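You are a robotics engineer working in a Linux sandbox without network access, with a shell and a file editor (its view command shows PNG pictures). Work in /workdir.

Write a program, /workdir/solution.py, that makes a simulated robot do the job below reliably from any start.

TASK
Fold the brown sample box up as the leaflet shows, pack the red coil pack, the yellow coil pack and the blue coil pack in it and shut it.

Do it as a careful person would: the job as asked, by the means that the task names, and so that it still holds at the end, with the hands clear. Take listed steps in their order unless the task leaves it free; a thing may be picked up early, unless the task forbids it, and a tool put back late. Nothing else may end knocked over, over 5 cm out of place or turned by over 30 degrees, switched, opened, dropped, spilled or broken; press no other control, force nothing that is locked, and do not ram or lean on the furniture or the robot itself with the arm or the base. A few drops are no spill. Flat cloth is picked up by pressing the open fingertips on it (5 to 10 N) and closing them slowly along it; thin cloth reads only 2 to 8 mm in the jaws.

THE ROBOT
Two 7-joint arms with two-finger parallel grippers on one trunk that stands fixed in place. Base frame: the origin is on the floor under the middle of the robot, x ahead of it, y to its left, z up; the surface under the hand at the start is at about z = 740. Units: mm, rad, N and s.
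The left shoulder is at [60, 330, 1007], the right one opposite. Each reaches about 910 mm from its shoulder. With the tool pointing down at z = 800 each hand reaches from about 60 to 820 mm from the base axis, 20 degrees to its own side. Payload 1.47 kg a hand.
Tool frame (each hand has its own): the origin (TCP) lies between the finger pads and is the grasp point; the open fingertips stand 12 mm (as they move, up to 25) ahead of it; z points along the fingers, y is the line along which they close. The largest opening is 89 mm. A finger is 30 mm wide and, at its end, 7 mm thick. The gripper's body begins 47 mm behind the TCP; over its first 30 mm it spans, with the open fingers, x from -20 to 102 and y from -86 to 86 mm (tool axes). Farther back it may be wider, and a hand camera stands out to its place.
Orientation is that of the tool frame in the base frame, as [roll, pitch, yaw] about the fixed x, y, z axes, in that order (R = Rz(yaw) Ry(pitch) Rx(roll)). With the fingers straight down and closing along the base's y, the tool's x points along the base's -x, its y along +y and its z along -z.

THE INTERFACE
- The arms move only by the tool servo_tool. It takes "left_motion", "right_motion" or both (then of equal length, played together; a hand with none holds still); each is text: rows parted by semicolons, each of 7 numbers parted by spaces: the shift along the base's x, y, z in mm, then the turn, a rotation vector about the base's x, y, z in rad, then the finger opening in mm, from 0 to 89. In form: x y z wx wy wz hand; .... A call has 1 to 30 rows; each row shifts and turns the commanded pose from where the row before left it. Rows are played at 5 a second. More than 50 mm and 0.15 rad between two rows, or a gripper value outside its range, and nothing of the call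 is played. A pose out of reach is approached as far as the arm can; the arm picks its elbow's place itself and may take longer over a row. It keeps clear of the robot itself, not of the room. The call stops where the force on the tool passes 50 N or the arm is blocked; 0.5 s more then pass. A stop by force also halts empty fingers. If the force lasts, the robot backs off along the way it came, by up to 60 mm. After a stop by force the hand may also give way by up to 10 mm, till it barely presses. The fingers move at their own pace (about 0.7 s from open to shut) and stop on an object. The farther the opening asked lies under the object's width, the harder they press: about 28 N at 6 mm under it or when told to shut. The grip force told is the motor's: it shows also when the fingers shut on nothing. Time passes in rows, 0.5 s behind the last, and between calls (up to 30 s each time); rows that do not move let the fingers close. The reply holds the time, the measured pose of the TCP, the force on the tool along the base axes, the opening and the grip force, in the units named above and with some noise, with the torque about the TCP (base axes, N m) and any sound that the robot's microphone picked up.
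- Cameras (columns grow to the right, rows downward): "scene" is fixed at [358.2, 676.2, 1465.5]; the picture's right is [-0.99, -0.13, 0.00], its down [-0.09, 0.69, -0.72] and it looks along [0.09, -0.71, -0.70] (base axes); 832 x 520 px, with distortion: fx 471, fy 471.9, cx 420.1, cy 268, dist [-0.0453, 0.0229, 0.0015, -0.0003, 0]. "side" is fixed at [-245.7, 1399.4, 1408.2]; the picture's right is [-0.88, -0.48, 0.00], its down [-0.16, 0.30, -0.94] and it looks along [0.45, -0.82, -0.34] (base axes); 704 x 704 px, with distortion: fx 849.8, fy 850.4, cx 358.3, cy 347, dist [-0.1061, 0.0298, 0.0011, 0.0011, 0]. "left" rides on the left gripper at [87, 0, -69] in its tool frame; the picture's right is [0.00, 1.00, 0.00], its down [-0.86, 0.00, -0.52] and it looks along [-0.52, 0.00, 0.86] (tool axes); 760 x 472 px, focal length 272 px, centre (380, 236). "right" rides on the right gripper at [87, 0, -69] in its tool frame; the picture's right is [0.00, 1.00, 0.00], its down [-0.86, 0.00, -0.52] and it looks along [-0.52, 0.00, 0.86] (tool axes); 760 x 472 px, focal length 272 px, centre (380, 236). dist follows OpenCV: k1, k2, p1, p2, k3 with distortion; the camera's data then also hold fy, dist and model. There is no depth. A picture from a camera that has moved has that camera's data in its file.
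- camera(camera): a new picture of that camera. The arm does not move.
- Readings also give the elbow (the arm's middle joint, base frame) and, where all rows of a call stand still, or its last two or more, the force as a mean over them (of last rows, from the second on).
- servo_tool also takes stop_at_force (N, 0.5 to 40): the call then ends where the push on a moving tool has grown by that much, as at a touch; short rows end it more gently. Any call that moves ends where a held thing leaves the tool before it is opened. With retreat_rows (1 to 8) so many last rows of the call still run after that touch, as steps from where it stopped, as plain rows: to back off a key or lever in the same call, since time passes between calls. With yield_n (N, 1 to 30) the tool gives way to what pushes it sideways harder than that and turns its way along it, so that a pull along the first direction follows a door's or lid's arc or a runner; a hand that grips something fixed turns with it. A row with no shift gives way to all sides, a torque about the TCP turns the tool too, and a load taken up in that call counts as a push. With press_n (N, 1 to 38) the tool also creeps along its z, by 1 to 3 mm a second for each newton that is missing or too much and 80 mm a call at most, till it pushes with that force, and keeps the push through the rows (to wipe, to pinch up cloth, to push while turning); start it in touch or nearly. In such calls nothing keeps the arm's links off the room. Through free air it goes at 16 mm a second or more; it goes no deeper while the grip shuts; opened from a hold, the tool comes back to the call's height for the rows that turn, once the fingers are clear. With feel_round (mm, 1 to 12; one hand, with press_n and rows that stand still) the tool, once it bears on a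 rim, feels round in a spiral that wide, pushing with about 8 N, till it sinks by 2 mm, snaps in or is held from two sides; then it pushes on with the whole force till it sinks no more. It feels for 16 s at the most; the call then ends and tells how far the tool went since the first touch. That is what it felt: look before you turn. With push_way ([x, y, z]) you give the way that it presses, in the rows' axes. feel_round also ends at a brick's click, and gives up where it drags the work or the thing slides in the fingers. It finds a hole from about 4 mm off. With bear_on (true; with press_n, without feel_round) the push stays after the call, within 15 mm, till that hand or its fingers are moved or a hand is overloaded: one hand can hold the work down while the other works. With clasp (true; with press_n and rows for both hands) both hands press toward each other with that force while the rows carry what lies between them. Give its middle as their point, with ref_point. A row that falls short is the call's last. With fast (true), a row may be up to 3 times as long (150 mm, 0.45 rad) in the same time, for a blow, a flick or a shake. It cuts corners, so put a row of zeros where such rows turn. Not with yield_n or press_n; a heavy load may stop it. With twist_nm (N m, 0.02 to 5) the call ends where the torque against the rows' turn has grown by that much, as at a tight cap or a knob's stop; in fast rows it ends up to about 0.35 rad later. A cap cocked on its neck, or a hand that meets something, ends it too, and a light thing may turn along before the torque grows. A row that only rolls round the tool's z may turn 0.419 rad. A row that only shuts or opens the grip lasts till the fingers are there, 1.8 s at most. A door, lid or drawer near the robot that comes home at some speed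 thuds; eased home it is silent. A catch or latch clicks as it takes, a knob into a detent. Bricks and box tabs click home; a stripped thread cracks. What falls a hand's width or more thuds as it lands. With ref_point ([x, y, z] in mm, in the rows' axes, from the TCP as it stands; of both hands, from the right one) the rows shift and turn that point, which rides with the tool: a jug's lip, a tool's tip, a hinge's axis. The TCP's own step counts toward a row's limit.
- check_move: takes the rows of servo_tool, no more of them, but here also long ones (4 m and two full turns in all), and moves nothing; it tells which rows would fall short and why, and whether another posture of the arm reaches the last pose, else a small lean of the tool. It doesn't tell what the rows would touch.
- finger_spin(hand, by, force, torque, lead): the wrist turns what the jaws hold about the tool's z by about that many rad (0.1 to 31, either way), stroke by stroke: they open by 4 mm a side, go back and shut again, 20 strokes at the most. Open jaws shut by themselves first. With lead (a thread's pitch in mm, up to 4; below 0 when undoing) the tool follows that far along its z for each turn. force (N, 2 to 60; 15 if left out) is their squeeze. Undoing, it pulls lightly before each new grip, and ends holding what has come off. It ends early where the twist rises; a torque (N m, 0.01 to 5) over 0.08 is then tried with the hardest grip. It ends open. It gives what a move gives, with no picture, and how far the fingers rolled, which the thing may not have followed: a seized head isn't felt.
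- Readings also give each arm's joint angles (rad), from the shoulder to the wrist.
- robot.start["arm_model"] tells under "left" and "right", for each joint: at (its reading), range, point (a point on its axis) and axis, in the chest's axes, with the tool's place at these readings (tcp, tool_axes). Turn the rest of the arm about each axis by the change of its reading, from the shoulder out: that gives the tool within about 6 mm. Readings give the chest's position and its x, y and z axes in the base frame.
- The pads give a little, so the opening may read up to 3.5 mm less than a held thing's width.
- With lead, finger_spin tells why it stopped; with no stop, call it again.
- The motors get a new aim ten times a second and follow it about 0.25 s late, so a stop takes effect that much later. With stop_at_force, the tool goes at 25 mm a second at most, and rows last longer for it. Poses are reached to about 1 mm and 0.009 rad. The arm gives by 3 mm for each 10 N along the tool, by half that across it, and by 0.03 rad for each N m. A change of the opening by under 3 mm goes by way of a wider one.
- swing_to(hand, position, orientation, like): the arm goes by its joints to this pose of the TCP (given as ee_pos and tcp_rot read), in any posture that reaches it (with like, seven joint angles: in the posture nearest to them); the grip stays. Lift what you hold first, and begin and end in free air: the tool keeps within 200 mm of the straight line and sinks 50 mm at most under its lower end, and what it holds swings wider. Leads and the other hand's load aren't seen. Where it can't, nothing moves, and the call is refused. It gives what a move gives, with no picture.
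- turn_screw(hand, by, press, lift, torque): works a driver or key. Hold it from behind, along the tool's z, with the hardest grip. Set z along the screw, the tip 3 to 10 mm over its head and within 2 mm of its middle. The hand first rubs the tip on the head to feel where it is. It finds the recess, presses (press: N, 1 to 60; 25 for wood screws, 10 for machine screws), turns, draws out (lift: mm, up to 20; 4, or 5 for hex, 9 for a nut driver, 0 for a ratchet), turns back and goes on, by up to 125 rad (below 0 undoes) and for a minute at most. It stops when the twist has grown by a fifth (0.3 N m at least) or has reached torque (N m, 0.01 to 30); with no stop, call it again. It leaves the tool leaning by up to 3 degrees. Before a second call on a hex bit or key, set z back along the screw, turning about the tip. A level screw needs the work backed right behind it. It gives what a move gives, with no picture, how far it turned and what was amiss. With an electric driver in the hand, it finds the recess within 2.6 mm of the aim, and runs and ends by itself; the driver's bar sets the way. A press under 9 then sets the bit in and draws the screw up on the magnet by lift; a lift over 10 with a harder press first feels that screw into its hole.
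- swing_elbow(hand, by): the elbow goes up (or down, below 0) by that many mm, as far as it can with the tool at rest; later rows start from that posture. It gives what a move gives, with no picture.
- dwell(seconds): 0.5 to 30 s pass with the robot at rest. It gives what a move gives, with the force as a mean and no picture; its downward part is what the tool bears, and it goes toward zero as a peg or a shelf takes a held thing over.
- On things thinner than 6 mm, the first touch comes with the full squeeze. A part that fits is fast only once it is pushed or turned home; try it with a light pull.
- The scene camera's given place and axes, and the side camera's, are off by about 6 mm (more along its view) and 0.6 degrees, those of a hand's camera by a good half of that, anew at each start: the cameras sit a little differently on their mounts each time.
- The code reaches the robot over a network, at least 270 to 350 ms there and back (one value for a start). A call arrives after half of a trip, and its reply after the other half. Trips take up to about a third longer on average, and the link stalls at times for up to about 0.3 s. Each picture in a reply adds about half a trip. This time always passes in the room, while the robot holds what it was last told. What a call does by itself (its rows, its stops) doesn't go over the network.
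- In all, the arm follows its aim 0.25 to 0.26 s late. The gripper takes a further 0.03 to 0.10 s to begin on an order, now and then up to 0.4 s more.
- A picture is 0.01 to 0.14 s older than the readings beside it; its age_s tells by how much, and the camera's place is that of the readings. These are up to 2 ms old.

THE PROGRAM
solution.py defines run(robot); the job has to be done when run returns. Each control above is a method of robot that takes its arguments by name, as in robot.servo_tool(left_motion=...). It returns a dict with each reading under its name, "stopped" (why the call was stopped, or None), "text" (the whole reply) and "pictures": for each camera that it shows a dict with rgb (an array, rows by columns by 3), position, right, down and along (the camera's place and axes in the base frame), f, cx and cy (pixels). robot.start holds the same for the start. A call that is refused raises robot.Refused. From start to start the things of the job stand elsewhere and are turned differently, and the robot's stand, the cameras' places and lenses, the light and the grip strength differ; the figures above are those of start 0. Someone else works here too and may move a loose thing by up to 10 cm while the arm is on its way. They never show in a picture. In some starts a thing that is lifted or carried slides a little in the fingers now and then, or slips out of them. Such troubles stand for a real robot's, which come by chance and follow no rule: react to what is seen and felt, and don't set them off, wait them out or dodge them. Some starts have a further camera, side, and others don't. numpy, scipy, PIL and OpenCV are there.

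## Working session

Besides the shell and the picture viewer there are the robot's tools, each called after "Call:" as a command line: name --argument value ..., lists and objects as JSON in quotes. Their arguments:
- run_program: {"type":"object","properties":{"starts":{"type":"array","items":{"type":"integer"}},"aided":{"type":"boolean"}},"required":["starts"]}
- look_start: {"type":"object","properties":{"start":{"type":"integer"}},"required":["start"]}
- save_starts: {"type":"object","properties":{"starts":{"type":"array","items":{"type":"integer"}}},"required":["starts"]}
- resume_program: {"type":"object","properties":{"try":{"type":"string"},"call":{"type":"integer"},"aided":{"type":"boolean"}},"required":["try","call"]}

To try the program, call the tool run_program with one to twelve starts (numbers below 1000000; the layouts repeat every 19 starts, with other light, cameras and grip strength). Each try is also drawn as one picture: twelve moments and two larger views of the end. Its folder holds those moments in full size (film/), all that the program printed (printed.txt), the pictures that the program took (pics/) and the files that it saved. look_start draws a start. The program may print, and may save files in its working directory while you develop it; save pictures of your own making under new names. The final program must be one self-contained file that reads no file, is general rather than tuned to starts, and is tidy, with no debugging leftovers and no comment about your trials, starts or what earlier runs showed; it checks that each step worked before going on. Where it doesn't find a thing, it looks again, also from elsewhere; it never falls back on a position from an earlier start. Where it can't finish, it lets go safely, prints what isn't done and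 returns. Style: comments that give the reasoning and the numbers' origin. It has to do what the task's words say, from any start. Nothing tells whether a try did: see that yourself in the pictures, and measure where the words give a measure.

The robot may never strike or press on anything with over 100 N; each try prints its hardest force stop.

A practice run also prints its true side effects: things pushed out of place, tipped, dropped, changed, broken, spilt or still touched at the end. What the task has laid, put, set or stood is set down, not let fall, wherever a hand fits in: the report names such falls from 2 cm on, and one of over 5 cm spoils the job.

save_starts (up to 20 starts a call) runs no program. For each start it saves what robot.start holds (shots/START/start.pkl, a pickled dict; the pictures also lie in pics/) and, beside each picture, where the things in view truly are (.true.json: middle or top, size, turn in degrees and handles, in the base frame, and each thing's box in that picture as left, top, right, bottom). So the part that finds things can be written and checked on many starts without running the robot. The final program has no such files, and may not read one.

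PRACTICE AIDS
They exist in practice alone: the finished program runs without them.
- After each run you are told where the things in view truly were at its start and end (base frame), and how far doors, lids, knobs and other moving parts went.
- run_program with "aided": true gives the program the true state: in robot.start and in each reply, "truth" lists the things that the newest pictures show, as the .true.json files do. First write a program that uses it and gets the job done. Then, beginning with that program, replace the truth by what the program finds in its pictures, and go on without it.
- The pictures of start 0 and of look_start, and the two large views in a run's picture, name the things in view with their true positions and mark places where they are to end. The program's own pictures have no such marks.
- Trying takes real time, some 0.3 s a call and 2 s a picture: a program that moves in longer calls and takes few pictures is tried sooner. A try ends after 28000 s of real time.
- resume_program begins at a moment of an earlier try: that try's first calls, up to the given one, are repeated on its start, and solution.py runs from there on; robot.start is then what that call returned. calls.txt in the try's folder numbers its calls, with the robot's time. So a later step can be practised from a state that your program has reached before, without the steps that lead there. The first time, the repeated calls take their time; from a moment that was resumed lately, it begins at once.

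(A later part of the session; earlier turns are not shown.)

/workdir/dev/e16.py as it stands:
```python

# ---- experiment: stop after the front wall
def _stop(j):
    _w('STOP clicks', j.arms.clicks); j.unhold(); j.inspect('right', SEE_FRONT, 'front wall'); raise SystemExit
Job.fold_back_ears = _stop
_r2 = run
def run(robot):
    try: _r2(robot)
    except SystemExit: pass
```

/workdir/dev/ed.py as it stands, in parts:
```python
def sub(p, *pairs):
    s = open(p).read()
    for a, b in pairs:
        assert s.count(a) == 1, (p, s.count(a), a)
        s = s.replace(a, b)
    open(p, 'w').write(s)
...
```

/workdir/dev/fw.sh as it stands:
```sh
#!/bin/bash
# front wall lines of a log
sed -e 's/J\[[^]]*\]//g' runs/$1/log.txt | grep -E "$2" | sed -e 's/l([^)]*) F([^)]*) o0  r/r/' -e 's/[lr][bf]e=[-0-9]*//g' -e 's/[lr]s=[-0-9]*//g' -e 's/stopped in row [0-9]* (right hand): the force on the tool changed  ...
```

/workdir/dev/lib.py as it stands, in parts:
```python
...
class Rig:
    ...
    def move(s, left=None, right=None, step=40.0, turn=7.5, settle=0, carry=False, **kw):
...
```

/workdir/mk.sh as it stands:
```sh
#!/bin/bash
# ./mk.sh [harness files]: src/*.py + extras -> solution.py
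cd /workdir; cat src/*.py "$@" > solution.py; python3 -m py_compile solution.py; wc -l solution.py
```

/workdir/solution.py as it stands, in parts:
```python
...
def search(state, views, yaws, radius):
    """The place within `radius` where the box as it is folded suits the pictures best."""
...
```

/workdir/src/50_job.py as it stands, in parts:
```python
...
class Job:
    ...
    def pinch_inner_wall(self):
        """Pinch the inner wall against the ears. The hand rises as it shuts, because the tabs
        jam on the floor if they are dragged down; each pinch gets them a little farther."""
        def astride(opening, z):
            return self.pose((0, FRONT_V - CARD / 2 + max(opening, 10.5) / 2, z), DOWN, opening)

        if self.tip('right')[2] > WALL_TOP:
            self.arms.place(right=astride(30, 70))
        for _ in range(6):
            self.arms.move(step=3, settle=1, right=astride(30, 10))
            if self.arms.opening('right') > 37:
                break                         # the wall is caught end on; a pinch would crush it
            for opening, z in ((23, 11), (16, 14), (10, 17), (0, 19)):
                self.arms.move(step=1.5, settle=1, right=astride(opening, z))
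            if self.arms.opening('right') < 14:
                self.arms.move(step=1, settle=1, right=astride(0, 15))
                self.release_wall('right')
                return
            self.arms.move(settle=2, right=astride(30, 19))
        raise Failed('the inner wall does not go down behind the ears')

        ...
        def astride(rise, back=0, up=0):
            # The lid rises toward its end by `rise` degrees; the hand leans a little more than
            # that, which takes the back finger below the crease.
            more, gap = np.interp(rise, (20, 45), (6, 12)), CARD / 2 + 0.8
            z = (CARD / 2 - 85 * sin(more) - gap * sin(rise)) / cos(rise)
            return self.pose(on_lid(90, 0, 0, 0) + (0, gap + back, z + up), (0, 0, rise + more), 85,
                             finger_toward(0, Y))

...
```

Call:
resume_program --try "050_start615" --call 197 --aided true

```text
start 615: the program ran to its end; ended at 383 s after 2 calls; force stops 0; side effects: sample box is still touched; picture: runs/053_start615/film.png
truly, at the start (base frame, mm): brown sample box middle [439.0, 64.0, 741.0], turned -12.0 degrees; red coil pack middle [600.0, -359.0, 757.0], turned -2.0 degrees; brown sample box inside top [439.0, 66.0, 743.0], turned -12.0 degrees; yellow coil pack middle [606.0, -293.0, 757.0], turned -7.0 degrees; blue coil pack middle [611.0, -228.0, 757.0], turned -3.0 degrees; brown sample box left side middle [330.0, 86.0, 741.0], turned to 0.0 degrees (shut 90.0, open 0.0); brown sample box front wall middle [415.0, -50.0, 741.0], turned to -0.0 degrees (shut 90.0, open 0.0); brown sample box left front ear middle [307.0, -29.0, 741.0], turned to -0.0 degrees (shut 90.0, open 0.0); brown sample box wall top middle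 [410.0, -76.0, 741.0], turned to -0.0 degrees (shut 90.0, open 0.0); brown sample box inner wall middle [404.0, -103.0, 741.0], turned to 0.0 degrees (shut 90.0, open 0.0); brown sample box back wall middle [462.0, 177.0, 741.0], turned to -0.0 degrees (shut 90.0, open 0.0); brown sample box left back ear middle [354.0, 199.0, 741.0], turned to 0.0 degrees (shut 90.0, open 0.0); brown sample box right side middle [547.0, 41.0, 741.0], turned to 0.0 degrees (shut 90.0, open 0.0); brown sample box right front ear middle [523.0, -74.0, 741.0], turned to -0.0 degrees (shut 90.0, open 0.0); box leaflet middle [694.0, 94.0, 873.0], turned -96.0 degrees; brown sample box right back ear middle [570.0, 154.0, 741.0], turned to 0.0 degrees (shut 90.0, open 0.0)
truly, at the end (base frame, mm): brown sample box middle [379.0, 142.0, 741.0], turned -1.0 degrees; red coil pack middle [600.0, -359.0, 757.0], turned -2.0 degrees; brown sample box inside top [379.0, 144.0, 743.0], turned -1.0 degrees; yellow coil pack middle [606.0, -293.0, 757.0], turned -7.0 degrees; blue coil pack middle [611.0, -228.0, 757.0], turned -3.0 degrees; brown sample box back wall middle [380.0, 258.0, 742.0], turned to 0.3 degrees (shut 90.0, open 0.0); brown sample box inner wall middle [377.0, 29.0, 816.0], turned to -8.9 degrees (shut 90.0, open 0.0); brown sample box right back ear middle [490.0, 256.0, 742.0], turned to 0.3 degrees (shut 90.0, open 0.0); brown sample box left back ear middle [270.0, 259.0, 742.0], turned to 0.3 degrees (shut 90.0, open 0.0); brown sample box wall top middle [378.0, 40.0, 792.0], turned to -4.1 degrees (shut 90.0, open 0.0); brown sample box right side middle [489.0, 141.0, 742.0], turned to 0.2 degrees (shut 90.0, open 0.0); brown sample box left side middle [268.0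, 143.0, 742.0], turned to 0.2 degrees (shut 90.0, open 0.0); brown sample box front wall middle [378.0, 46.0, 765.0], turned to 78.0 degrees (shut 90.0, open 0.0); brown sample box lid middle [381.0, 368.0, 742.0], turned to -0.3 degrees (shut 90.0, open 0.0); brown sample box right front ear middle [488.0, 23.0, 742.0], turned to 0.0 degrees (shut 90.0, open 0.0); brown sample box right lid wing middle [482.0, 370.0, 742.0], turned to -0.0 degrees (shut 90.0, open 0.0)
truly, parts that move: brown sample box left side turns from 90 (shut) to 0 (open) degrees: 0 at the start, 0 to 0.2 on the way, 0.2 at the end; brown sample box front wall turns from 90 (shut) to 0 (open) degrees: -0 at the start, -0 to 134.4 on the way, 78 at the end; brown sample box left front ear turns from 90 (shut) to 0 (open) degrees: -0 at the start, -0 to 0.1 on the way, 0.1 at the end; brown sample box wall top turns from 90 (shut) to 0 (open) degrees: -0 at the start, -19.5 to 5.5 on the way, -4.1 at the end; brown sample box inner wall turns from 90 (shut) to 0 (open) degrees: 0 at the start, -32.3 to 18.4 on the way, -8.9 at the end; brown sample box back wall turns from 90 (shut) to 0 (open) degrees: -0 at the start, -0 to 0.3 on the way, 0.3 at the end; brown sample box left back ear turns from 90 (shut) to 0 (open) degrees: 0 at the start, 0 to 0.3 on the way, 0.3 at the end; brown sample box right side turns from 90 (shut) to 0 (open) degrees: 0 at the start, 0 to 0.2 on the way, 0.2 at the end
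place [379.  142.3  -0.6] bw=0 iw=-9 rbe=0 lbe=0 wt=-4 rs=0 ls=0 fw=78 l=-0 rfe=0 rlw=-0
tip [  29.9 -135.1  146.2] F [-1.5, 0.8, 0.0] o 40.0 None []
```

```bash
cd /workdir && cp dev/solution_050.py solution.py; python3 - <<'E'
import glob,re
for f in sorted(glob.glob('runs/0[3-5]*/log.txt')):
    L=open(f).read().split('\n')
    c=[i for i,l in enumerate(L) if 'crease_wall_top' in l]
    if not c: continue
    def g(l):
        m=[re.search(r'\b%s=(-?\d+)\b(?!\.)'%k,l.split('|')[1]) for k in ('wt','iw')]
        return '%s/%s'%tuple(x.group(1) if x else '-' for x in m)
    first=[i for i in c if i<c[0]+14]
    if g(L[first[0]])=='-/-': continue
    np_=sum('pluck' in l for l in L[:c[0]] if True)
    t=[l for l in L if 'turn_inner_wall_down' in l]
    print(f[5:-8], [g(L[i]) for i in first[-8:]], g(t[-1]) if t else '', sum('FAILED' in l for l in L))
E
```

```text
030_start12 ['1/1', '4/3', '25/13', '68/14', '82/14', '96/12', '97/12', '56/1'] 98/49 0
030_start26 ['1/1', '4/3', '27/13', '73/13', '87/13', '98/14', '98/14', '56/1'] 97/53 1
030_start5 ['1/1', '4/3', '25/13', '70/13', '85/13', '96/12', '97/12', '56/1'] 98/51 2
031_start11 ['8/12', '11/15', '21/26', '62/29', '76/30', '90/29', '94/28', '53/14'] 98/47 0
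031_start16 ['9/11', '12/14', '20/23', '59/28', '73/28', '87/27', '90/25', '51/13'] 96/52 4
031_start24 ['10/12', '13/14', '22/24', '62/28', '76/30', '91/29', '94/27', '53/14'] 97/48 0
031_start9 ['9/13', '12/16', '20/26', '59/30', '73/31', '88/30', '93/28', '53/14'] 98/45 4
035_start0 ['14/6', '18/8', '28/14', '70/17', '87/17', '97/17', '97/17', '56/6'] 98/50 4
035_start13 ['16/3', '21/5', '33/11', '71/15', '81/16', '95/15', '97/14', '56/4'] 98/48 11
035_start14 ['1/1', '4/3', '29/13', '71/13', '86/13', '98/13', '98/12', '56/1'] 98/48 4
035_start18 ['9/10', '12/12', '21/21', '60/26', '76/26', '88/24', '91/23', '52/11'] 98/47 2
040_start107 ['7/13', '10/16', '19/27', '58/32', '69/34', '82/34', '87/31', '49/16'] 97/49 0
040_start208 ['5/14', '8/18', '14/27', '54/35', '68/36', '83/35', '87/32', '49/17'] 97/52 1
040_start301 ['6/14', '8/17', '16/29', '54/35', '67/37', '78/37', '80/35', '45/18'] 98/44 0
040_start302 ['7/14', '10/17', '17/27', '56/33', '69/35', '82/35', '85/32', '48/17'] 98/47 0
040_start303 ['10/10', '13/12', '24/22', '62/24', '75/25', '87/24', '92/23', '52/10'] 61/87 4
040_start304 ['8/12', '11/15', '18/23', '54/30', '71/30', '80/31', '83/28', '47/14'] 98/45 0
041_start107 ['8/13', '11/17', '19/27', '58/32', '70/33', '84/32', '89/30', '50/16'] 98/47 0
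041_start208 ['8/11', '11/13', '19/22', '62/28', '79/28', '92/27', '95/25', '54/12']  0
041_start303 ['7/13', '10/16', '19/28', '57/32', '70/32', '80/32', '85/30', '48/15'] 48/102 4
041_start304 ['6/13', '9/17', '16/26', '53/34', '68/36', '78/36', '81/34', '45/18'] 49/102 4
041_start305 ['6/15', '8/18', '17/31', '58/34', '70/36', '83/36', '89/33', '50/17'] 96/49 0
041_start306 ['8/11', '12/13', '20/22', '60/27', '75/28', '87/27', '92/25', '52/12']  0
041_start307 ['13/7', '18/10', '27/16', '67/20', '64/39', '77/43', '81/40', '45/21']  0
041_start308 ['8/12', '10/14', '20/26', '62/29', '78/29', '91/28', '94/27', '54/13'] 98/49 0
051_start615 ['10/9', '13/11', '23/20', '66/24', '66/40', '81/39', '86/36', '48/19'] 98/47 0
051_start619 ['8/13', '11/16', '19/27', '54/32', '67/32', '78/32', '80/31', '45/16'] 97/48 0
```

```bash
cd /workdir && for r in 041_start304 040_start303 051_start619; do echo == $r; dev/fw.sh $r "turn_inner|pinch_inner|press_wall|FAIL" | sed -n 5,24p; done; echo == 549;  dev/fw.sh 049_start549 "turn_inner|pinch_inner|press_wall|FAIL" | sed -n 5,50p
```

```text
== 041_start304
198  pinch:1249 r(-1.9,-78.5,20.9) F(2.7,13.3,-1.5) o43 | bw=2 fw=83 iw=105 wt=20
199  pinch:1254 r(-1.7,-79.1,18.6) F(-2.0,-2.7,0.2) o43 | bw=1 fw=84 iw=109 wt=18
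200  pinch:1247 r(-1.4,-79.2,12.1) F(-1.8,-5.7,5.0) o41 | fw=86 iw=112 wt=19
201  pinch:1249 r(-1.5,-79.3,11.8) F(0.8,4.5,0.0) o40 | fw=86 iw=113 wt=19
202  pinch:1249 r(-1.8,-78.9,14.9) F(2.6,11.4,0.5) o40 | bw=1 fw=85 iw=113 wt=18
203  pinch:1249 r(-2.4,-79.4,18.4) F(3.8,17.3,-2.1) o40 | bw=2 fw=84 iw=112 wt=18
204  pinch:1249 r(-2.6,-79.5,19.7) F(3.2,16.9,-2.7) o40 | bw=2 fw=84 iw=112 wt=18
205  pinch:1254 r(-2.2,-80.2,18.2) F(-1.3,1.1,-0.5) o40 | bw=2 fw=84 iw=115 wt=16
206  pinch:1247 r(-1.1,-81.2,11.4) F(-2.2,-4.0,0.4) o40 | fw=85 iw=119 wt=14
207  pinch:1249 r(-1.4,-80.6,13.7) F(1.5,2.8,-0.1) o39 | bw=1 fw=85 iw=120 wt=13
208  pinch:1249 r(-1.6,-80.1,16.9) F(3.2,10.2,-1.8) o39 | bw=2 fw=84 iw=119 wt=12
209  pinch:1249 r(-1.8,-79.9,20.1) F(3.4,14.4,-1.8) o40 | bw=3 fw=84 iw=119 wt=12
210  pinch:1249 r(-2.1,-80.1,20.9) F(2.6,14.9,-1.8) o40 | bw=3 fw=84 iw=119 wt=12
211  pinch:1254 r(-1.7,-80.6,18.7) F(-0.0,-2.8,0.5) o39 | bw=2 fw=84 iw=122 wt=10
FAILED  inner wall does not go down behind the ears
242  turn_down:1224 r(0.9,-135.5,101.4) F(0.4,-1.1,-0.6) o88 | fw=52 iw=71 wt=27
243  turn_down:1225 r(-0.6,-107.9,56.2) F(-0.4,0.3,0.4) o88 | fw=52 iw=71 wt=27
244  turn_down:1225 r(0.7,-108.3,57.6) F(-0.0,0.1,-0.6) o88 | fw=52 iw=71 wt=27
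245  turn_down:1225 r(0.5,-109.0,58.5) F(0.2,-0.5,-0.8) o88 | fw=52 iw=71 wt=27
246  turn_down:1226 r(1.5,-63.3,74.0) F(0.7,-2.5,-1.6) o88 | fw=85 iw=71 wt=27
== 040_start303
181  turn_down:1230 r(-0.2,-62.7,71.3) F(0.9,-2.4,-1.7) o89 | fw=90 iw=10 wt=52
182  turn_down:1231 r(0.0,-76.0,58.0) F(-0.4,-4.6,-0.2) o50 | fw=91 iw=10 wt=51
183  turn_down:1236 r(-0.2,-74.3,52.8) F(-0.5,-3.4,-0.8) o47 | fw=90 iw=12 wt=59
184  turn_down:1236 r(-0.3,-76.6,46.6) F(-1.8,-6.5,0.8) o55 | fw=79 iw=14 wt=54
185  turn_down:1236 r(0.1,-74.8,43.0) F(-4.5,-9.1,9.7) o54 | fw=81 iw=16 wt=59
186  turn_down:1236 r(0.1,-74.1,40.3) F(-5.3,-7.1,15.0) o53 | fw=82 iw=17 wt=63
187  turn_down:1236 r(0.1,-72.8,36.3) F(-5.8,-5.0,17.8) o53 | fw=84 iw=18 wt=68
188  turn_down:1236 r(0.6,-72.7,31.3) F(-3.7,-1.9,15.8) o53 | fw=84 iw=19 wt=73
189  turn_down:1236 r(0.7,-74.6,27.3) F(-4.8,-1.4,17.2) o53 | fw=83 iw=22 wt=76
190  pinch:1247 r(0.7,-74.3,22.8) F(-3.4,-2.6,15.8) o53 | fw=83 iw=25 wt=79
191  pinch:1249 r(0.7,-75.6,21.9) F(-3.6,1.8,14.2) o53 | fw=81 iw=25 wt=81
192  pinch:1249 r(0.8,-79.1,21.6) F(0.9,6.9,2.4) o53 | fw=77 iw=28 wt=82
193  pinch:1249 r(0.0,-82.3,20.6) F(3.2,9.2,0.2) o52 | fw=74 iw=39 wt=76
194  pinch:1249 r(-0.3,-84.6,20.1) F(2.8,6.2,-0.5) o51 | fw=72 iw=55 lid=-1 wt=64
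195  pinch:1254 r(0.1,-78.6,21.8) F(1.3,-1.8,0.3) o51 | fw=80 iw=60 wt=51
196  pinch:1247 r(0.0,-77.1,17.7) F(-2.3,-4.3,10.0) o51 | fw=83 iw=68 wt=47
197  pinch:1249 r(0.1,-80.6,15.8) F(1.2,-1.0,6.1) o50 | fw=80 iw=79 wt=42
198  pinch:1249 r(-0.1,-82.1,17.5) F(2.4,5.6,-0.9) o48 | fw=78 iw=86 wt=34
199  pinch:1249 r(-0.7,-82.7,18.3) F(2.6,8.9,0.4) o47 | bw=1 fw=77 iw=89 wt=31
200  pinch:1249 r(-0.7,-82.9,20.2) F(3.0,8.2,0.0) o47 | bw=1 fw=77 iw=90 wt=30
== 051_start619
182  turn_down:1254 r(-2.2,-62.2,72.8) F(0.8,-3.8,-2.2) o89 | fw=90 iw=16 wt=45
183  turn_down:1255 r(-2.4,-76.1,59.7) F(-0.7,-2.8,-0.6) o51 | fw=90 iw=16 wt=45
184  turn_down:1261 r(-2.4,-74.8,53.9) F(-1.1,-2.6,-1.1) o46 | fw=90 iw=17 wt=52
185  turn_down:1261 r(-1.8,-73.1,49.2) F(-1.4,-2.6,2.8) o46 | fw=90 iw=21 wt=62
186  turn_down:1261 r(-1.8,-72.4,42.6) F(0.0,-3.3,2.5) o46 | fw=90 iw=24 wt=71
187  turn_down:1261 r(-1.2,-74.1,37.6) F(-1.4,-6.8,7.8) o42 | fw=90 iw=29 wt=78
188  turn_down:1261 r(-0.2,-75.0,30.2) F(0.6,-5.9,6.0) o40 | fw=90 iw=30 wt=90
189  turn_down:1261 r(0.6,-77.3,24.9) F(-1.8,-7.3,8.5) o36 | fw=90 iw=34 wt=97
190  turn_down:1261 r(0.1,-80.4,19.2) F(-1.2,-7.3,8.1) o30 | fw=90 iw=48 wt=97
191  pinch:1275 r(-0.2,-79.8,17.1) F(1.4,-5.9,7.0) o32 | fw=90 iw=47 wt=98
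192  pinch:1279 r(-0.3,-83.0,14.9) F(1.8,-2.8,3.2) o24 | fw=90 iw=58 wt=98
193  pinch:1279 r(-0.4,-84.9,16.4) F(2.0,0.7,0.8) o21 | bw=1 fw=89 iw=68 wt=92
194  pinch:1279 r(-0.7,-86.0,19.6) F(3.1,2.4,-0.3) o19 | bw=2 fw=89 iw=81 wt=84
195  pinch:1279 r(-1.0,-86.4,20.7) F(5.5,3.4,0.4) o18 | bw=2 fw=89 iw=84 wt=82
196  pinch:1284 r(-2.7,-79.9,22.2) F(-1.1,-3.4,3.6) o31 | fw=90 iw=62 wt=80
197  pinch:1275 r(-1.3,-80.0,12.7) F(0.9,-4.0,4.3) o31 | fw=90 iw=63 wt=87
198  pinch:1279 r(-1.6,-84.0,11.9) F(-0.3,-5.3,1.1) o23 | fw=90 iw=71 wt=89
199  pinch:1279 r(-1.7,-86.4,14.4) F(2.2,0.2,-2.8) o19 | bw=1 fw=89 iw=84 wt=82
200  pinch:1279 r(-2.0,-88.4,18.3) F(1.8,0.2,-3.9) o13 | bw=2 fw=89 iw=103 wt=71
201  pinch:1279 r(-2.1,-90.5,18.3) F(3.5,-1.2,-4.3) o9 | bw=2 fw=90 iw=109 wt=71
== 549
189  turn_down:1249 r(0.7,-62.4,71.4) F(1.2,-3.1,-2.5) o89 |
190  turn_down:1250 r(0.7,-76.1,58.0) F(0.9,-3.7,-0.8) o51 |
191  turn_down:1256 r(0.2,-74.7,52.8) F(0.1,-2.1,-1.4) o46 |
192  turn_down:1256 r(0.4,-72.9,48.6) F(-1.2,-4.5,3.5) o46 |
193  turn_down:1256 r(1.3,-71.8,41.3) F(-0.3,-3.4,3.6) o47 |
194  turn_down:1256 r(1.6,-73.1,35.8) F(-0.2,-5.0,5.6) o44 |
195  turn_down:1256 r(1.8,-74.4,28.8) F(0.5,-6.5,6.2) o41 |
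196  turn_down:1256 r(2.0,-76.8,21.4) F(0.7,-5.8,6.3) o36 |
197  turn_down:1256 r(2.1,-79.4,17.7) F(-1.0,-6.6,6.9) o32 |
198  pinch:1270 r(2.4,-79.3,14.7) F(0.2,-6.2,7.7) o32 |
199  pinch:1274 r(2.5,-82.6,13.2) F(2.1,-4.2,5.0) o25 |
200  pinch:1274 r(2.1,-84.3,13.6) F(4.2,-1.9,0.4) o22 |
201  pinch:1274 r(1.8,-85.5,16.2) F(3.9,1.4,0.2) o20 |
202  pinch:1274 r(1.9,-85.6,16.9) F(3.7,1.6,-0.9) o19 |
203  pinch:1279 r(-0.4,-79.5,19.4) F(-0.5,-2.9,2.5) o31 |
204  pinch:1270 r(1.4,-79.6,11.7) F(-0.5,-4.7,5.3) o31 |
205  pinch:1274 r(0.6,-82.8,10.9) F(-1.1,-4.2,0.8) o25 | ! LEFT
206  pinch:1274 r(0.5,-83.1,10.9) F(1.5,-5.7,0.9) o25 |
207  pinch:1274 r(0.5,-85.1,13.4) F(2.4,-3.1,-2.1) o20 |
208  pinch:1274 r(0.3,-86.1,16.7) F(2.2,-0.1,-2.2) o18 |
209  pinch:1274 r(0.2,-86.3,17.8) F(3.6,-2.1,-3.5) o17 |
210  pinch:1279 r(-0.8,-78.8,20.4) F(-2.5,-9.3,2.8) o32 |
211  pinch:1270 r(1.4,-78.5,14.0) F(-0.3,-8.7,6.0) o32 |
212  pinch:1274 r(1.4,-82.4,14.0) F(-0.7,-7.1,3.1) o25 |
213  pinch:1274 r(1.3,-85.3,14.1) F(1.8,-5.8,-0.2) o19 |
214  pinch:1274 r(1.0,-86.9,17.2) F(2.0,-3.9,-2.3) o17 |
215  pinch:1274 r(1.1,-87.0,18.4) F(3.5,-3.1,-3.6) o16 |
216  pinch:1279 r(-0.3,-78.9,19.4) F(0.8,-5.8,-0.3) o31 |
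217  pinch:1270 r(0.9,-78.7,15.3) F(-2.6,-9.8,7.6) o31 |
218  pinch:1274 r(1.2,-82.5,14.6) F(-0.3,-7.7,3.9) o24 |
219  pinch:1274 r(1.0,-85.3,14.7) F(2.8,-4.9,-0.3) o19 |
220  pinch:1274 r(1.1,-86.8,17.6) F(2.1,-4.0,-2.6) o16 |
221  pinch:1274 r(1.2,-87.0,19.4) F(4.0,-1.3,-2.1) o15 |
222  pinch:1279 r(-0.1,-78.8,20.7) F(-1.8,-8.4,2.0) o31 |
223  pinch:1270 r(1.1,-78.7,16.1) F(-2.5,-10.4,8.0) o31 |
224  pinch:1274 r(1.4,-82.0,15.6) F(-0.8,-8.8,6.9) o25 |
225  pinch:1274 r(1.6,-85.5,15.3) F(1.3,-6.4,-1.2) o19 |
226  pinch:1274 r(1.5,-87.2,17.7) F(1.7,-2.9,-1.5) o16 |
227  pinch:1274 r(1.5,-87.4,19.2) F(2.4,-2.1,-3.0) o15 |
228  pinch:1279 r(0.0,-78.6,22.3) F(-2.1,-8.6,4.1) o31 |
229  pinch:1270 r(1.9,-78.7,16.6) F(-1.2,-9.8,7.2) o31 |
230  pinch:1274 r(2.1,-82.2,15.6) F(0.8,-8.6,4.3) o25 |
231  pinch:1274 r(1.9,-85.5,15.5) F(2.8,-5.0,-1.8) o19 |
232  pinch:1274 r(2.0,-87.0,18.0) F(3.3,-2.7,-2.0) o16 |
233  pinch:1274 r(1.7,-87.1,19.3) F(3.8,-1.5,-2.8) o15 |
234  pinch:1279 r(1.3,-79.2,19.7) F(2.4,-4.1,-1.9) o30 |
```

```bash
cd /workdir && python3 - <<'E'
import glob,re
for f in sorted(glob.glob('runs/0[3-5]*/log.txt')):
    L=open(f).read().split('\n')
    c=[i for i,l in enumerate(L) if 'crease_wall_top' in l]
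    if not c: continue
    def g(l,ks):
        m=[re.search(r'\b%s=(-?\d+)\b(?!\.)'%k,l.split('|')[1]) for k in ks]
        return '/'.join(x.group(1) if x else '-' for x in m)
    first=[i for i in c if i<c[0]+14]
    if g(L[first[0]],('wt','iw'))=='-/-': continue
    print(f[5:-8].ljust(13), ' | '.join(g(L[i],('wt','iw'))+' s'+g(L[i],('ls','rs'))+' e'+g(L[i],('lfe','rfe')) for i in [first[k] for k in (-8,-6,-5,-4,-2)]))
E
```

```text
030_start12   1/1 s86/84 e84/84 | 25/13 s85/83 e97/95 | 68/14 s85/85 e98/99 | 82/14 s88/88 e98/98 | 97/12 s90/90 e90/90
030_start26   1/1 s88/85 e85/85 | 27/13 s88/84 e92/92 | 73/13 s88/86 e93/98 | 87/13 s89/89 e93/96 | 98/14 s90/90 e90/91
030_start5    1/1 s87/84 e85/84 | 25/13 s86/83 e93/92 | 70/13 s87/86 e94/98 | 85/13 s89/89 e94/96 | 97/12 s90/90 e91/91
031_start11   8/12 s87/85 e85/85 | 21/26 s87/84 e90/91 | 62/29 s87/85 e93/96 | 76/30 s88/88 e94/95 | 94/28 s90/90 e91/91
031_start16   9/11 s89/85 e85/85 | 20/23 s88/84 e90/91 | 59/28 s88/85 e91/95 | 73/28 s88/87 e91/96 | 90/25 s89/89 e90/92
031_start24   10/12 s87/84 e86/85 | 22/24 s86/84 e90/92 | 62/28 s86/85 e94/97 | 76/30 s88/88 e95/95 | 94/27 s90/90 e92/92
031_start9    9/13 s88/85 e85/85 | 20/26 s87/85 e90/91 | 59/30 s87/85 e93/95 | 73/31 s88/87 e94/96 | 93/28 s89/89 e89/89
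035_start0    14/6 s90/86 e86/85 | 28/14 s89/85 e90/91 | 70/17 s89/86 e90/96 | 87/17 s89/89 e90/94 | 97/17 s90/90 e90/90
035_start13   16/3 s85/86 e85/86 | 33/11 s85/86 e92/91 | 71/15 s87/87 e96/95 | 81/16 s88/88 e96/96 | 97/14 s90/90 e91/91
035_start14   1/1 s88/84 e85/85 | 29/13 s88/83 e93/92 | 71/13 s88/86 e93/98 | 86/13 s89/89 e94/96 | 98/12 s90/90 e90/90
035_start18   9/10 s88/85 e86/85 | 21/21 s87/85 e90/91 | 60/26 s88/85 e92/95 | 76/26 s88/87 e92/96 | 91/23 s89/89 e90/92
040_start107  7/13 s87/84 e84/85 | 19/27 s86/84 e90/91 | 58/32 s86/84 e93/96 | 69/34 s87/86 e94/96 | 87/31 s89/89 e93/93
040_start208  5/14 s89/84 e86/84 | 14/27 s88/84 e90/91 | 54/35 s88/84 e94/96 | 68/36 s88/86 e93/96 | 87/32 s89/89 e90/93
040_start301  6/14 s87/85 e85/84 | 16/29 s86/84 e90/91 | 54/35 s86/84 e93/95 | 67/37 s86/86 e95/96 | 80/35 s88/88 e94/94
040_start302  7/14 s87/85 e84/84 | 17/27 s86/85 e90/91 | 56/33 s86/85 e93/95 | 69/35 s87/86 e95/96 | 85/32 s89/89 e93/93
040_start303  10/10 s88/85 e85/85 | 24/22 s88/85 e90/91 | 62/24 s87/85 e92/96 | 75/25 s88/87 e93/96 | 92/23 s89/89 e89/90
040_start304  8/12 s86/86 e84/88 | 18/23 s86/86 e91/91 | 54/30 s86/86 e94/94 | 71/30 s87/87 e95/96 | 83/28 s88/88 e94/94
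041_start107  8/13 s87/85 e84/86 | 19/27 s87/85 e90/91 | 58/32 s87/85 e93/95 | 70/33 s87/87 e94/96 | 89/30 s89/89 e92/92
041_start208  8/11 s89/84 e86/83 | 19/22 s88/83 e90/92 | 62/28 s88/84 e90/97 | 79/28 s89/88 e90/95 | 95/25 s90/90 e90/93
041_start303  7/13 s89/85 e86/84 | 19/28 s88/84 e90/91 | 57/32 s88/84 e93/96 | 70/32 s88/86 e93/96 | 85/30 s89/88 e90/92
041_start304  6/13 s87/84 e84/83 | 16/26 s86/83 e90/91 | 53/34 s86/83 e92/96 | 68/36 s87/86 e94/96 | 81/34 s88/88 e94/94
041_start305  6/15 s88/85 e86/84 | 17/31 s88/84 e90/91 | 58/34 s88/84 e95/96 | 70/36 s88/87 e93/96 | 89/33 s89/89 e90/90
041_start306  8/11 s87/85 e84/84 | 20/22 s86/84 e90/91 | 60/27 s86/85 e94/96 | 75/28 s87/87 e95/96 | 92/25 s89/89 e91/91
041_start307  13/7 s86/84 e84/83 | 27/16 s86/83 e91/92 | 67/20 s85/85 e97/98 | 64/39 s86/86 e97/97 | 81/40 s88/88 e93/93
041_start308  8/12 s89/84 e85/84 | 20/26 s88/84 e90/91 | 62/29 s88/84 e91/97 | 78/29 s88/88 e92/95 | 94/27 s90/90 e90/92
051_start615  10/9 s86/86 e84/85 | 23/20 s85/85 e91/91 | 66/24 s86/86 e96/97 | 66/40 s86/86 e96/96 | 86/36 s89/89 e93/93
051_start619  8/13 s89/86 e86/84 | 19/27 s88/85 e90/91 | 54/32 s88/85 e90/94 | 67/32 s88/86 e90/96 | 80/31 s89/88 e90/94
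```

```bash
cd /workdir && for r in 051_start615 051_start619; do echo == $r; sed -e 's/J\[[^]]*\]//g' runs/$r/log.txt | grep -E "overbend|fold_sides|fold_ears|LOOK.*s=" | sed -e 's/l([^)]*) F([^)]*) o-\?0  r/r/' -e 's/stopped in row.*//' | awk '{ $2=""; print }' | cut -c1-150 | grep -v -E ":1119|:1120|:1176|:1177"; done
```

```text
== 051_start615
LOOK  t89 r (379.3 144.1 -0.1) (200, 1) err u-0.5 v0.7 yaw-0.1 rs=0.4 |
LOOK  t108 r (378.4 143.4 -0.7) (193, 1) err u-0.9 v0.6 yaw0.3 rs=21.0 | rs=21
65  overbend:1112 r(99.2,-67.8,93.3) F(0.9,0.3,-0.6) o89 | rs=21
66  overbend:1113 r(99.2,-67.8,5.9) F(0.5,0.5,-1.0) o89 | rs=21
67  overbend:1113 r(99.2,-67.6,5.2) F(0.2,0.1,-0.3) o89 | rs=21
68  overbend:1113 r(99.6,-68.4,4.5) F(-0.2,-1.2,-0.3) o89 | rs=21
71  overbend:1121 r(61.6,-68.5,37.8) F(0.2,0.1,0.2) o89 | rbe=-14 rfe=-14 rs=87
72  fold_sides:1141 r(95.7,-69.9,25.4) F(-0.3,0.4,0.2) o50 | rbe=-14 rfe=-14 rs=87
LOOK  t135 r (378.6 143.4 -0.7) (185, 1) err u-0.9 v0.6 yaw0.3 rs=87.6 rfe=-14.0 | rbe=-14 rfe=-14 rs=87
LOOK  t137 r (378.7 143.4 -0.7) (187, 2) err u-0.8 v0.6 yaw0.3 ls=-0.2 | rbe=-14 rfe=-14 rs=87
LOOK  t165 r (380.0 143.6 -0.1) (205, 1) err u-0.7 v0.2 yaw-0.1 ls=22.1 | ls=21 rbe=-13 rfe=-14 rs=87
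94  overbend:1112 r(-101.7,-67.0,93.1) F(0.7,-0.4,0.1) o89 | ls=21 rbe=-13 rfe=-14 rs=87
95  overbend:1113 r(-100.5,-68.6,3.6) F(-0.4,0.4,0.7) o89 | ls=21 rbe=-13 rfe=-14 rs=87
96  overbend:1113 r(-99.6,-68.0,5.8) F(0.9,-0.3,-0.3) o89 | ls=21 rbe=-13 rfe=-14 rs=87
99  overbend:1121 r(-61.7,-68.3,38.3) F(1.0,0.3,-0.1) o89 | lbe=-22 lfe=-22 ls=89 rbe=-13 rfe=-14 rs=87
100  fold_sides:1141 r(-97.5,-67.5,26.2) F(-0.6,-0.7,0.6) o50 | lbe=-22 lfe=-22 ls=83 rbe=-13 rfe=-14 rs=87
LOOK  t190 r (379.8 143.9 -0.0) (187, 2) err u-1.0 v0.5 yaw-0.0 ls=83.5 lfe=-22.4 | lbe=-22 lfe=-22 ls=83 rbe=-13 rfe=-14 rs=87
103  fold_ears:1173 r(149.3,-125.9,88.7) F(-0.1,0.3,0.2) o0 | lbe=-22 lfe=-22 ls=83 rbe=-13 rfe=-14 rs=87
104  fold_ears:1174 r(149.0,-126.6,11.9) F(0.7,-0.1,0.1) o0 | lbe=-22 lfe=-22 ls=83 rbe=-13 rfe=-14 rs=87
105  fold_ears:1174 r(149.7,-126.3,14.2) F(0.0,-0.5,-0.5) o0 | lbe=-22 lfe=-22 ls=83 rbe=-13 rfe=-14 rs=87
LOOK  t206 r (379.4 143.9 0.0) (196, 2) err u-1.2 v0.5 yaw0.0 rs=87.5 rfe=89.9 | lbe=-22 lfe=-22 ls=83 rbe=-13 rfe=85 rs=87
110  fold_ears:1173 r(-148.9,-123.9,88.5) F(-0.2,0.4,0.2) o0 | lbe=-22 lfe=-22 ls=83 rbe=-13 rfe=85 rs=87
111  fold_ears:1174 r(-148.7,-124.2,13.5) F(0.6,-0.2,-0.3) o0 | lbe=-22 lfe=-22 ls=83 rbe=-13 rfe=85 rs=87
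112  fold_ears:1174 r(-150.4,-126.2,14.9) F(-0.1,-0.4,-1.0) o0 | lbe=-22 lfe=-22 ls=83 rbe=-13 rfe=85 rs=87
113  fold_ears:1174 r(-150.3,-125.3,13.1) F(-0.1,0.3,0.2) o0 | lbe=-22 lfe=-22 ls=83 rbe=-13 rfe=85 rs=87
LOOK  t224 r (379.2 143.8 0.0) (186, 2) err u-1.0 v0.2 yaw0.0 ls=87.5 lfe=88.7 | lbe=-22 lfe=84 ls=87 rbe=-13 rfe=85 rs=87
LOOK  t231 rl (377.3 143.7 -0.1) (375, 4) err u-0.8 v0.1 yaw-0.1 | lbe=-22 lfe=84 ls=87 rbe=-13 rfe=85 rs=87
LOOK  t244 r (377.6 144.1 -0.0) (243, 3) err u-1.2 v0.6 yaw-0.0 fw=0.4 iw=1.5 | lbe=-22 lfe=84 ls=87 rbe=-13 rfe=84 rs=87
LOOK  t265 r (378.3 144.3 -0.2) (241, 3) err u-1.2 v0.6 yaw-0.2 fw=2.5 iw=10.2 | iw=7 lbe=-22 lfe=84 ls=87 rbe=-13 rfe=84 rs=87 wt=7
LOOK  t286 r (378.7 144.2 -0.3) (235, 2) err u-0.8 v0.7 yaw-0.3 fw=12.2 iw=13.4 | fw=10 iw=8 lbe=-22 lfe=84 ls=86 rbe=-13 rfe=84 rs=87 wt=9
LOOK  t307 r (379.2 144.2 -0.2) (221, 1) err u-0.7 v0.6 yaw-0.2 fw=42.6 | fw=40 iw=9 lbe=-22 lfe=84 ls=86 rbe=-13 rfe=85 rs=86 wt=10
LOOK  t372 r (377.1 143.5 -1.2) (118, 10) err u-2.3 v0.8 yaw-0.2 fw=89.1 | fw=90 iw=101 lbe=-22 lfe=90 ls=90 rbe=-13 rfe=90 rs=89 wt=78
LOOK  t388 r (378.1 143.1 -0.9) (207, 0) err u-0.5 v0.9 yaw0.1 fw=89.2 | fw=89 iw=89 lbe=-22 lfe=90 ls=90 rbe=-13 rfe=90 rs=89 wt=90
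== 051_start619
LOOK  t98 r (411.9 176.4 0.0) (196, 4) err u-0.9 v1.6 yaw0.0 rs=0.4 |
LOOK  t119 r (410.4 175.4 -1.0) (188, 3) err u-1.0 v1.8 yaw0.0 rs=21.5 | rs=21
67  overbend:1112 r(101.3,-68.4,88.6) F(-0.7,-0.4,0.3) o89 | rs=21
68  overbend:1113 r(101.4,-69.4,4.2) F(0.1,-0.2,-0.4) o89 | rs=21
69  overbend:1113 r(99.2,-67.9,6.1) F(-0.1,0.2,-0.4) o89 | rs=21
70  overbend:1113 r(98.6,-67.3,5.3) F(0.0,-0.6,0.4) o89 | rs=21
73  overbend:1121 r(58.5,-67.4,36.3) F(-1.0,-0.6,-0.2) o89 | rbe=-13 rfe=-13 rs=87
74  fold_sides:1141 r(95.2,-66.2,25.3) F(0.7,-0.2,0.7) o50 | rbe=-13 rfe=-13 rs=87
LOOK  t146 r (411.0 175.9 -1.0) (183, 2) err u-0.5 v2.3 yaw-0.0 rs=87.4 rfe=-13.2 | rbe=-13 rfe=-13 rs=87
LOOK  t148 r (411.1 175.5 -1.0) (181, 2) err u-0.5 v1.9 yaw-0.0 ls=0.3 | rbe=-13 rfe=-13 rs=87
LOOK  t176 r (412.8 176.3 -0.4) (200, 3) err u-0.6 v1.8 yaw-0.4 ls=23.2 | ls=22 rbe=-13 rfe=-13 rs=86
96  overbend:1112 r(-101.0,-69.4,89.0) F(-0.1,0.8,-0.3) o89 | ls=22 rbe=-13 rfe=-13 rs=86
97  overbend:1113 r(-101.6,-70.0,2.5) F(1.6,0.0,2.0) o89 | ls=22 rbe=-13 rfe=-13 rs=86
98  overbend:1113 r(-100.5,-67.8,4.8) F(1.3,-0.4,0.0) o89 | ls=22 rbe=-13 rfe=-13 rs=86
99  overbend:1113 r(-99.8,-67.6,4.6) F(0.1,1.7,-0.1) o89 | ls=22 rbe=-13 rfe=-13 rs=86
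102  overbend:1121 r(-61.6,-65.3,37.2) F(-0.2,-0.2,-0.4) o88 | lbe=-28 lfe=-28 ls=90 rbe=-13 rfe=-13 rs=86
103  fold_sides:1141 r(-96.3,-66.0,25.0) F(0.7,-0.3,0.6) o50 | lbe=-28 lfe=-28 ls=83 rbe=-13 rfe=-13 rs=86
LOOK  t203 r (412.9 176.4 -0.3) (183, 2) err u-0.5 v1.9 yaw-0.3 ls=83.6 lfe=-28.8 | lbe=-28 lfe=-28 ls=83 rbe=-13 rfe=-13 rs=86
106  fold_ears:1173 r(152.7,-123.1,92.8) F(0.3,0.1,-0.7) o0 | lbe=-28 lfe=-28 ls=83 rbe=-13 rfe=-13 rs=86
107  fold_ears:1174 r(153.2,-123.7,15.4) F(-0.3,0.2,-0.1) o0 | lbe=-28 lfe=-28 ls=83 rbe=-13 rfe=-13 rs=86
108  fold_ears:1174 r(149.3,-125.3,16.2) F(-0.5,-0.3,-0.2) o0 | lbe=-28 lfe=-28 ls=83 rbe=-13 rfe=-13 rs=86
109  fold_ears:1174 r(149.6,-127.1,13.9) F(-0.2,0.4,-0.2) o0 | lbe=-28 lfe=-28 ls=83 rbe=-13 rfe=-13 rs=86
LOOK  t221 r (412.1 176.6 -0.3) (195, 2) err u-1.3 v2.1 yaw-0.3 rs=87.3 rfe=89.9 | lbe=-28 lfe=-28 ls=83 rbe=-13 rfe=84 rs=87
114  fold_ears:1173 r(-150.7,-129.4,88.5) F(0.7,-0.3,0.5) o0 | lbe=-28 lfe=-28 ls=83 rbe=-13 rfe=84 rs=87
115  fold_ears:1174 r(-152.8,-130.7,9.8) F(0.9,0.8,0.1) o0 | lbe=-28 lfe=-28 ls=83 rbe=-13 rfe=84 rs=87
116  fold_ears:1174 r(-149.1,-126.3,14.6) F(-0.7,0.3,0.1) o0 | lbe=-28 lfe=-28 ls=83 rbe=-13 rfe=84 rs=87
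117  fold_ears:1174 r(-151.0,-125.9,14.9) F(-0.4,-0.0,-0.4) o0 | lbe=-28 lfe=-28 ls=83 rbe=-13 rfe=84 rs=87
LOOK  t238 r (411.8 176.6 -0.3) (185, 2) err u-1.4 v1.8 yaw-0.3 ls=91.8 lfe=88.1 | lbe=-28 lfe=86 ls=91 rbe=-13 rfe=84 rs=87
LOOK  t245 rl (409.7 176.6 -0.5) (363, 10) err u-0.6 v1.4 yaw-0.5 | lbe=-28 lfe=86 ls=91 rbe=-13 rfe=84 rs=87
LOOK  t258 r (410.3 177.2 -0.3) (245, 3) err u-0.4 v2.0 yaw-0.3 fw=0.3 iw=1.6 | lbe=-28 lfe=86 ls=91 rbe=-13 rfe=84 rs=87
LOOK  t281 r (411.3 177.4 -0.4) (243, 3) err u-0.5 v1.8 yaw-0.4 fw=2.6 iw=12.9 | iw=12 lbe=-28 lfe=86 ls=91 rbe=-13 rfe=84 rs=87 wt=6
LOOK  t302 r (411.7 177.4 -0.5) (237, 2) err u-0.7 v2.1 yaw-0.5 fw=12.1 iw=17.9 | fw=11 iw=13 lbe=-28 lfe=86 ls=90 rbe=-13 rfe=84 rs=87 wt=7
LOOK  t322 r (412.4 177.3 -0.5) (183, 1) err u-0.4 v2.1 yaw0.5 fw=43.0 | fw=41 iw=13 lbe=-28 lfe=86 ls=89 rbe=-13 rfe=84 rs=86 wt=8
LOOK  t398 r (411.0 177.1 -1.3) (204, 0) err u-1.7 v2.5 yaw-0.3 fw=89.6 | fw=90 iw=102 lbe=-28 lfe=90 ls=90 rbe=-12 rfe=90 rs=89 wt=77
LOOK  t414 r (411.1 176.4 -1.1) (233, 0) err u-0.4 v1.8 yaw-0.1 fw=89.2 | fw=89 iw=89 lbe=-28 lfe=90 ls=90 rbe=-12 rfe=90 rs=89 wt=90
```

```bash
cd /workdir && cat dev/ed.py
python3 - <<'E'
exec(open('dev/ed.py').read())
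sub('src/50_job.py',
("""                self.arms.move(step=1, settle=1, right=astride(0, 15))
""",
"""                # With a light squeeze the outer pad slides, and the inner one draws the tabs down.
                for opening, z in ((0, 15), (7, 15), (7, 12), (7, 8)):
                    self.arms.move(step=1, settle=1, right=astride(opening, z))
"""))
E
cat > dev/e18.py <<'E'

# ---- experiment: leave the sides leaning out
_ob = Job.overbend
def _less(self, hand, crease, out, length, yaw, upto, seconds, **kw):
    if hand == 'right': upto = 160 if out[0] > 0 else 154
    return _ob(self, hand, crease, out, length, yaw, upto, seconds, **kw)
Job.overbend = _less
E
./mk.sh dev/harness.py dev/e16.py dev/e18.py
```

```text
def sub(p, *pairs):
    s = open(p).read()
    for a, b in pairs:
        assert s.count(a) == 1, (p, s.count(a), a)
        s = s.replace(a, b)
    open(p, 'w').write(s)
def between(p, a, b):
    s = open(p).read(); i = s.index(a); return s[i:s.index(b, i)]
1724 solution.py
```

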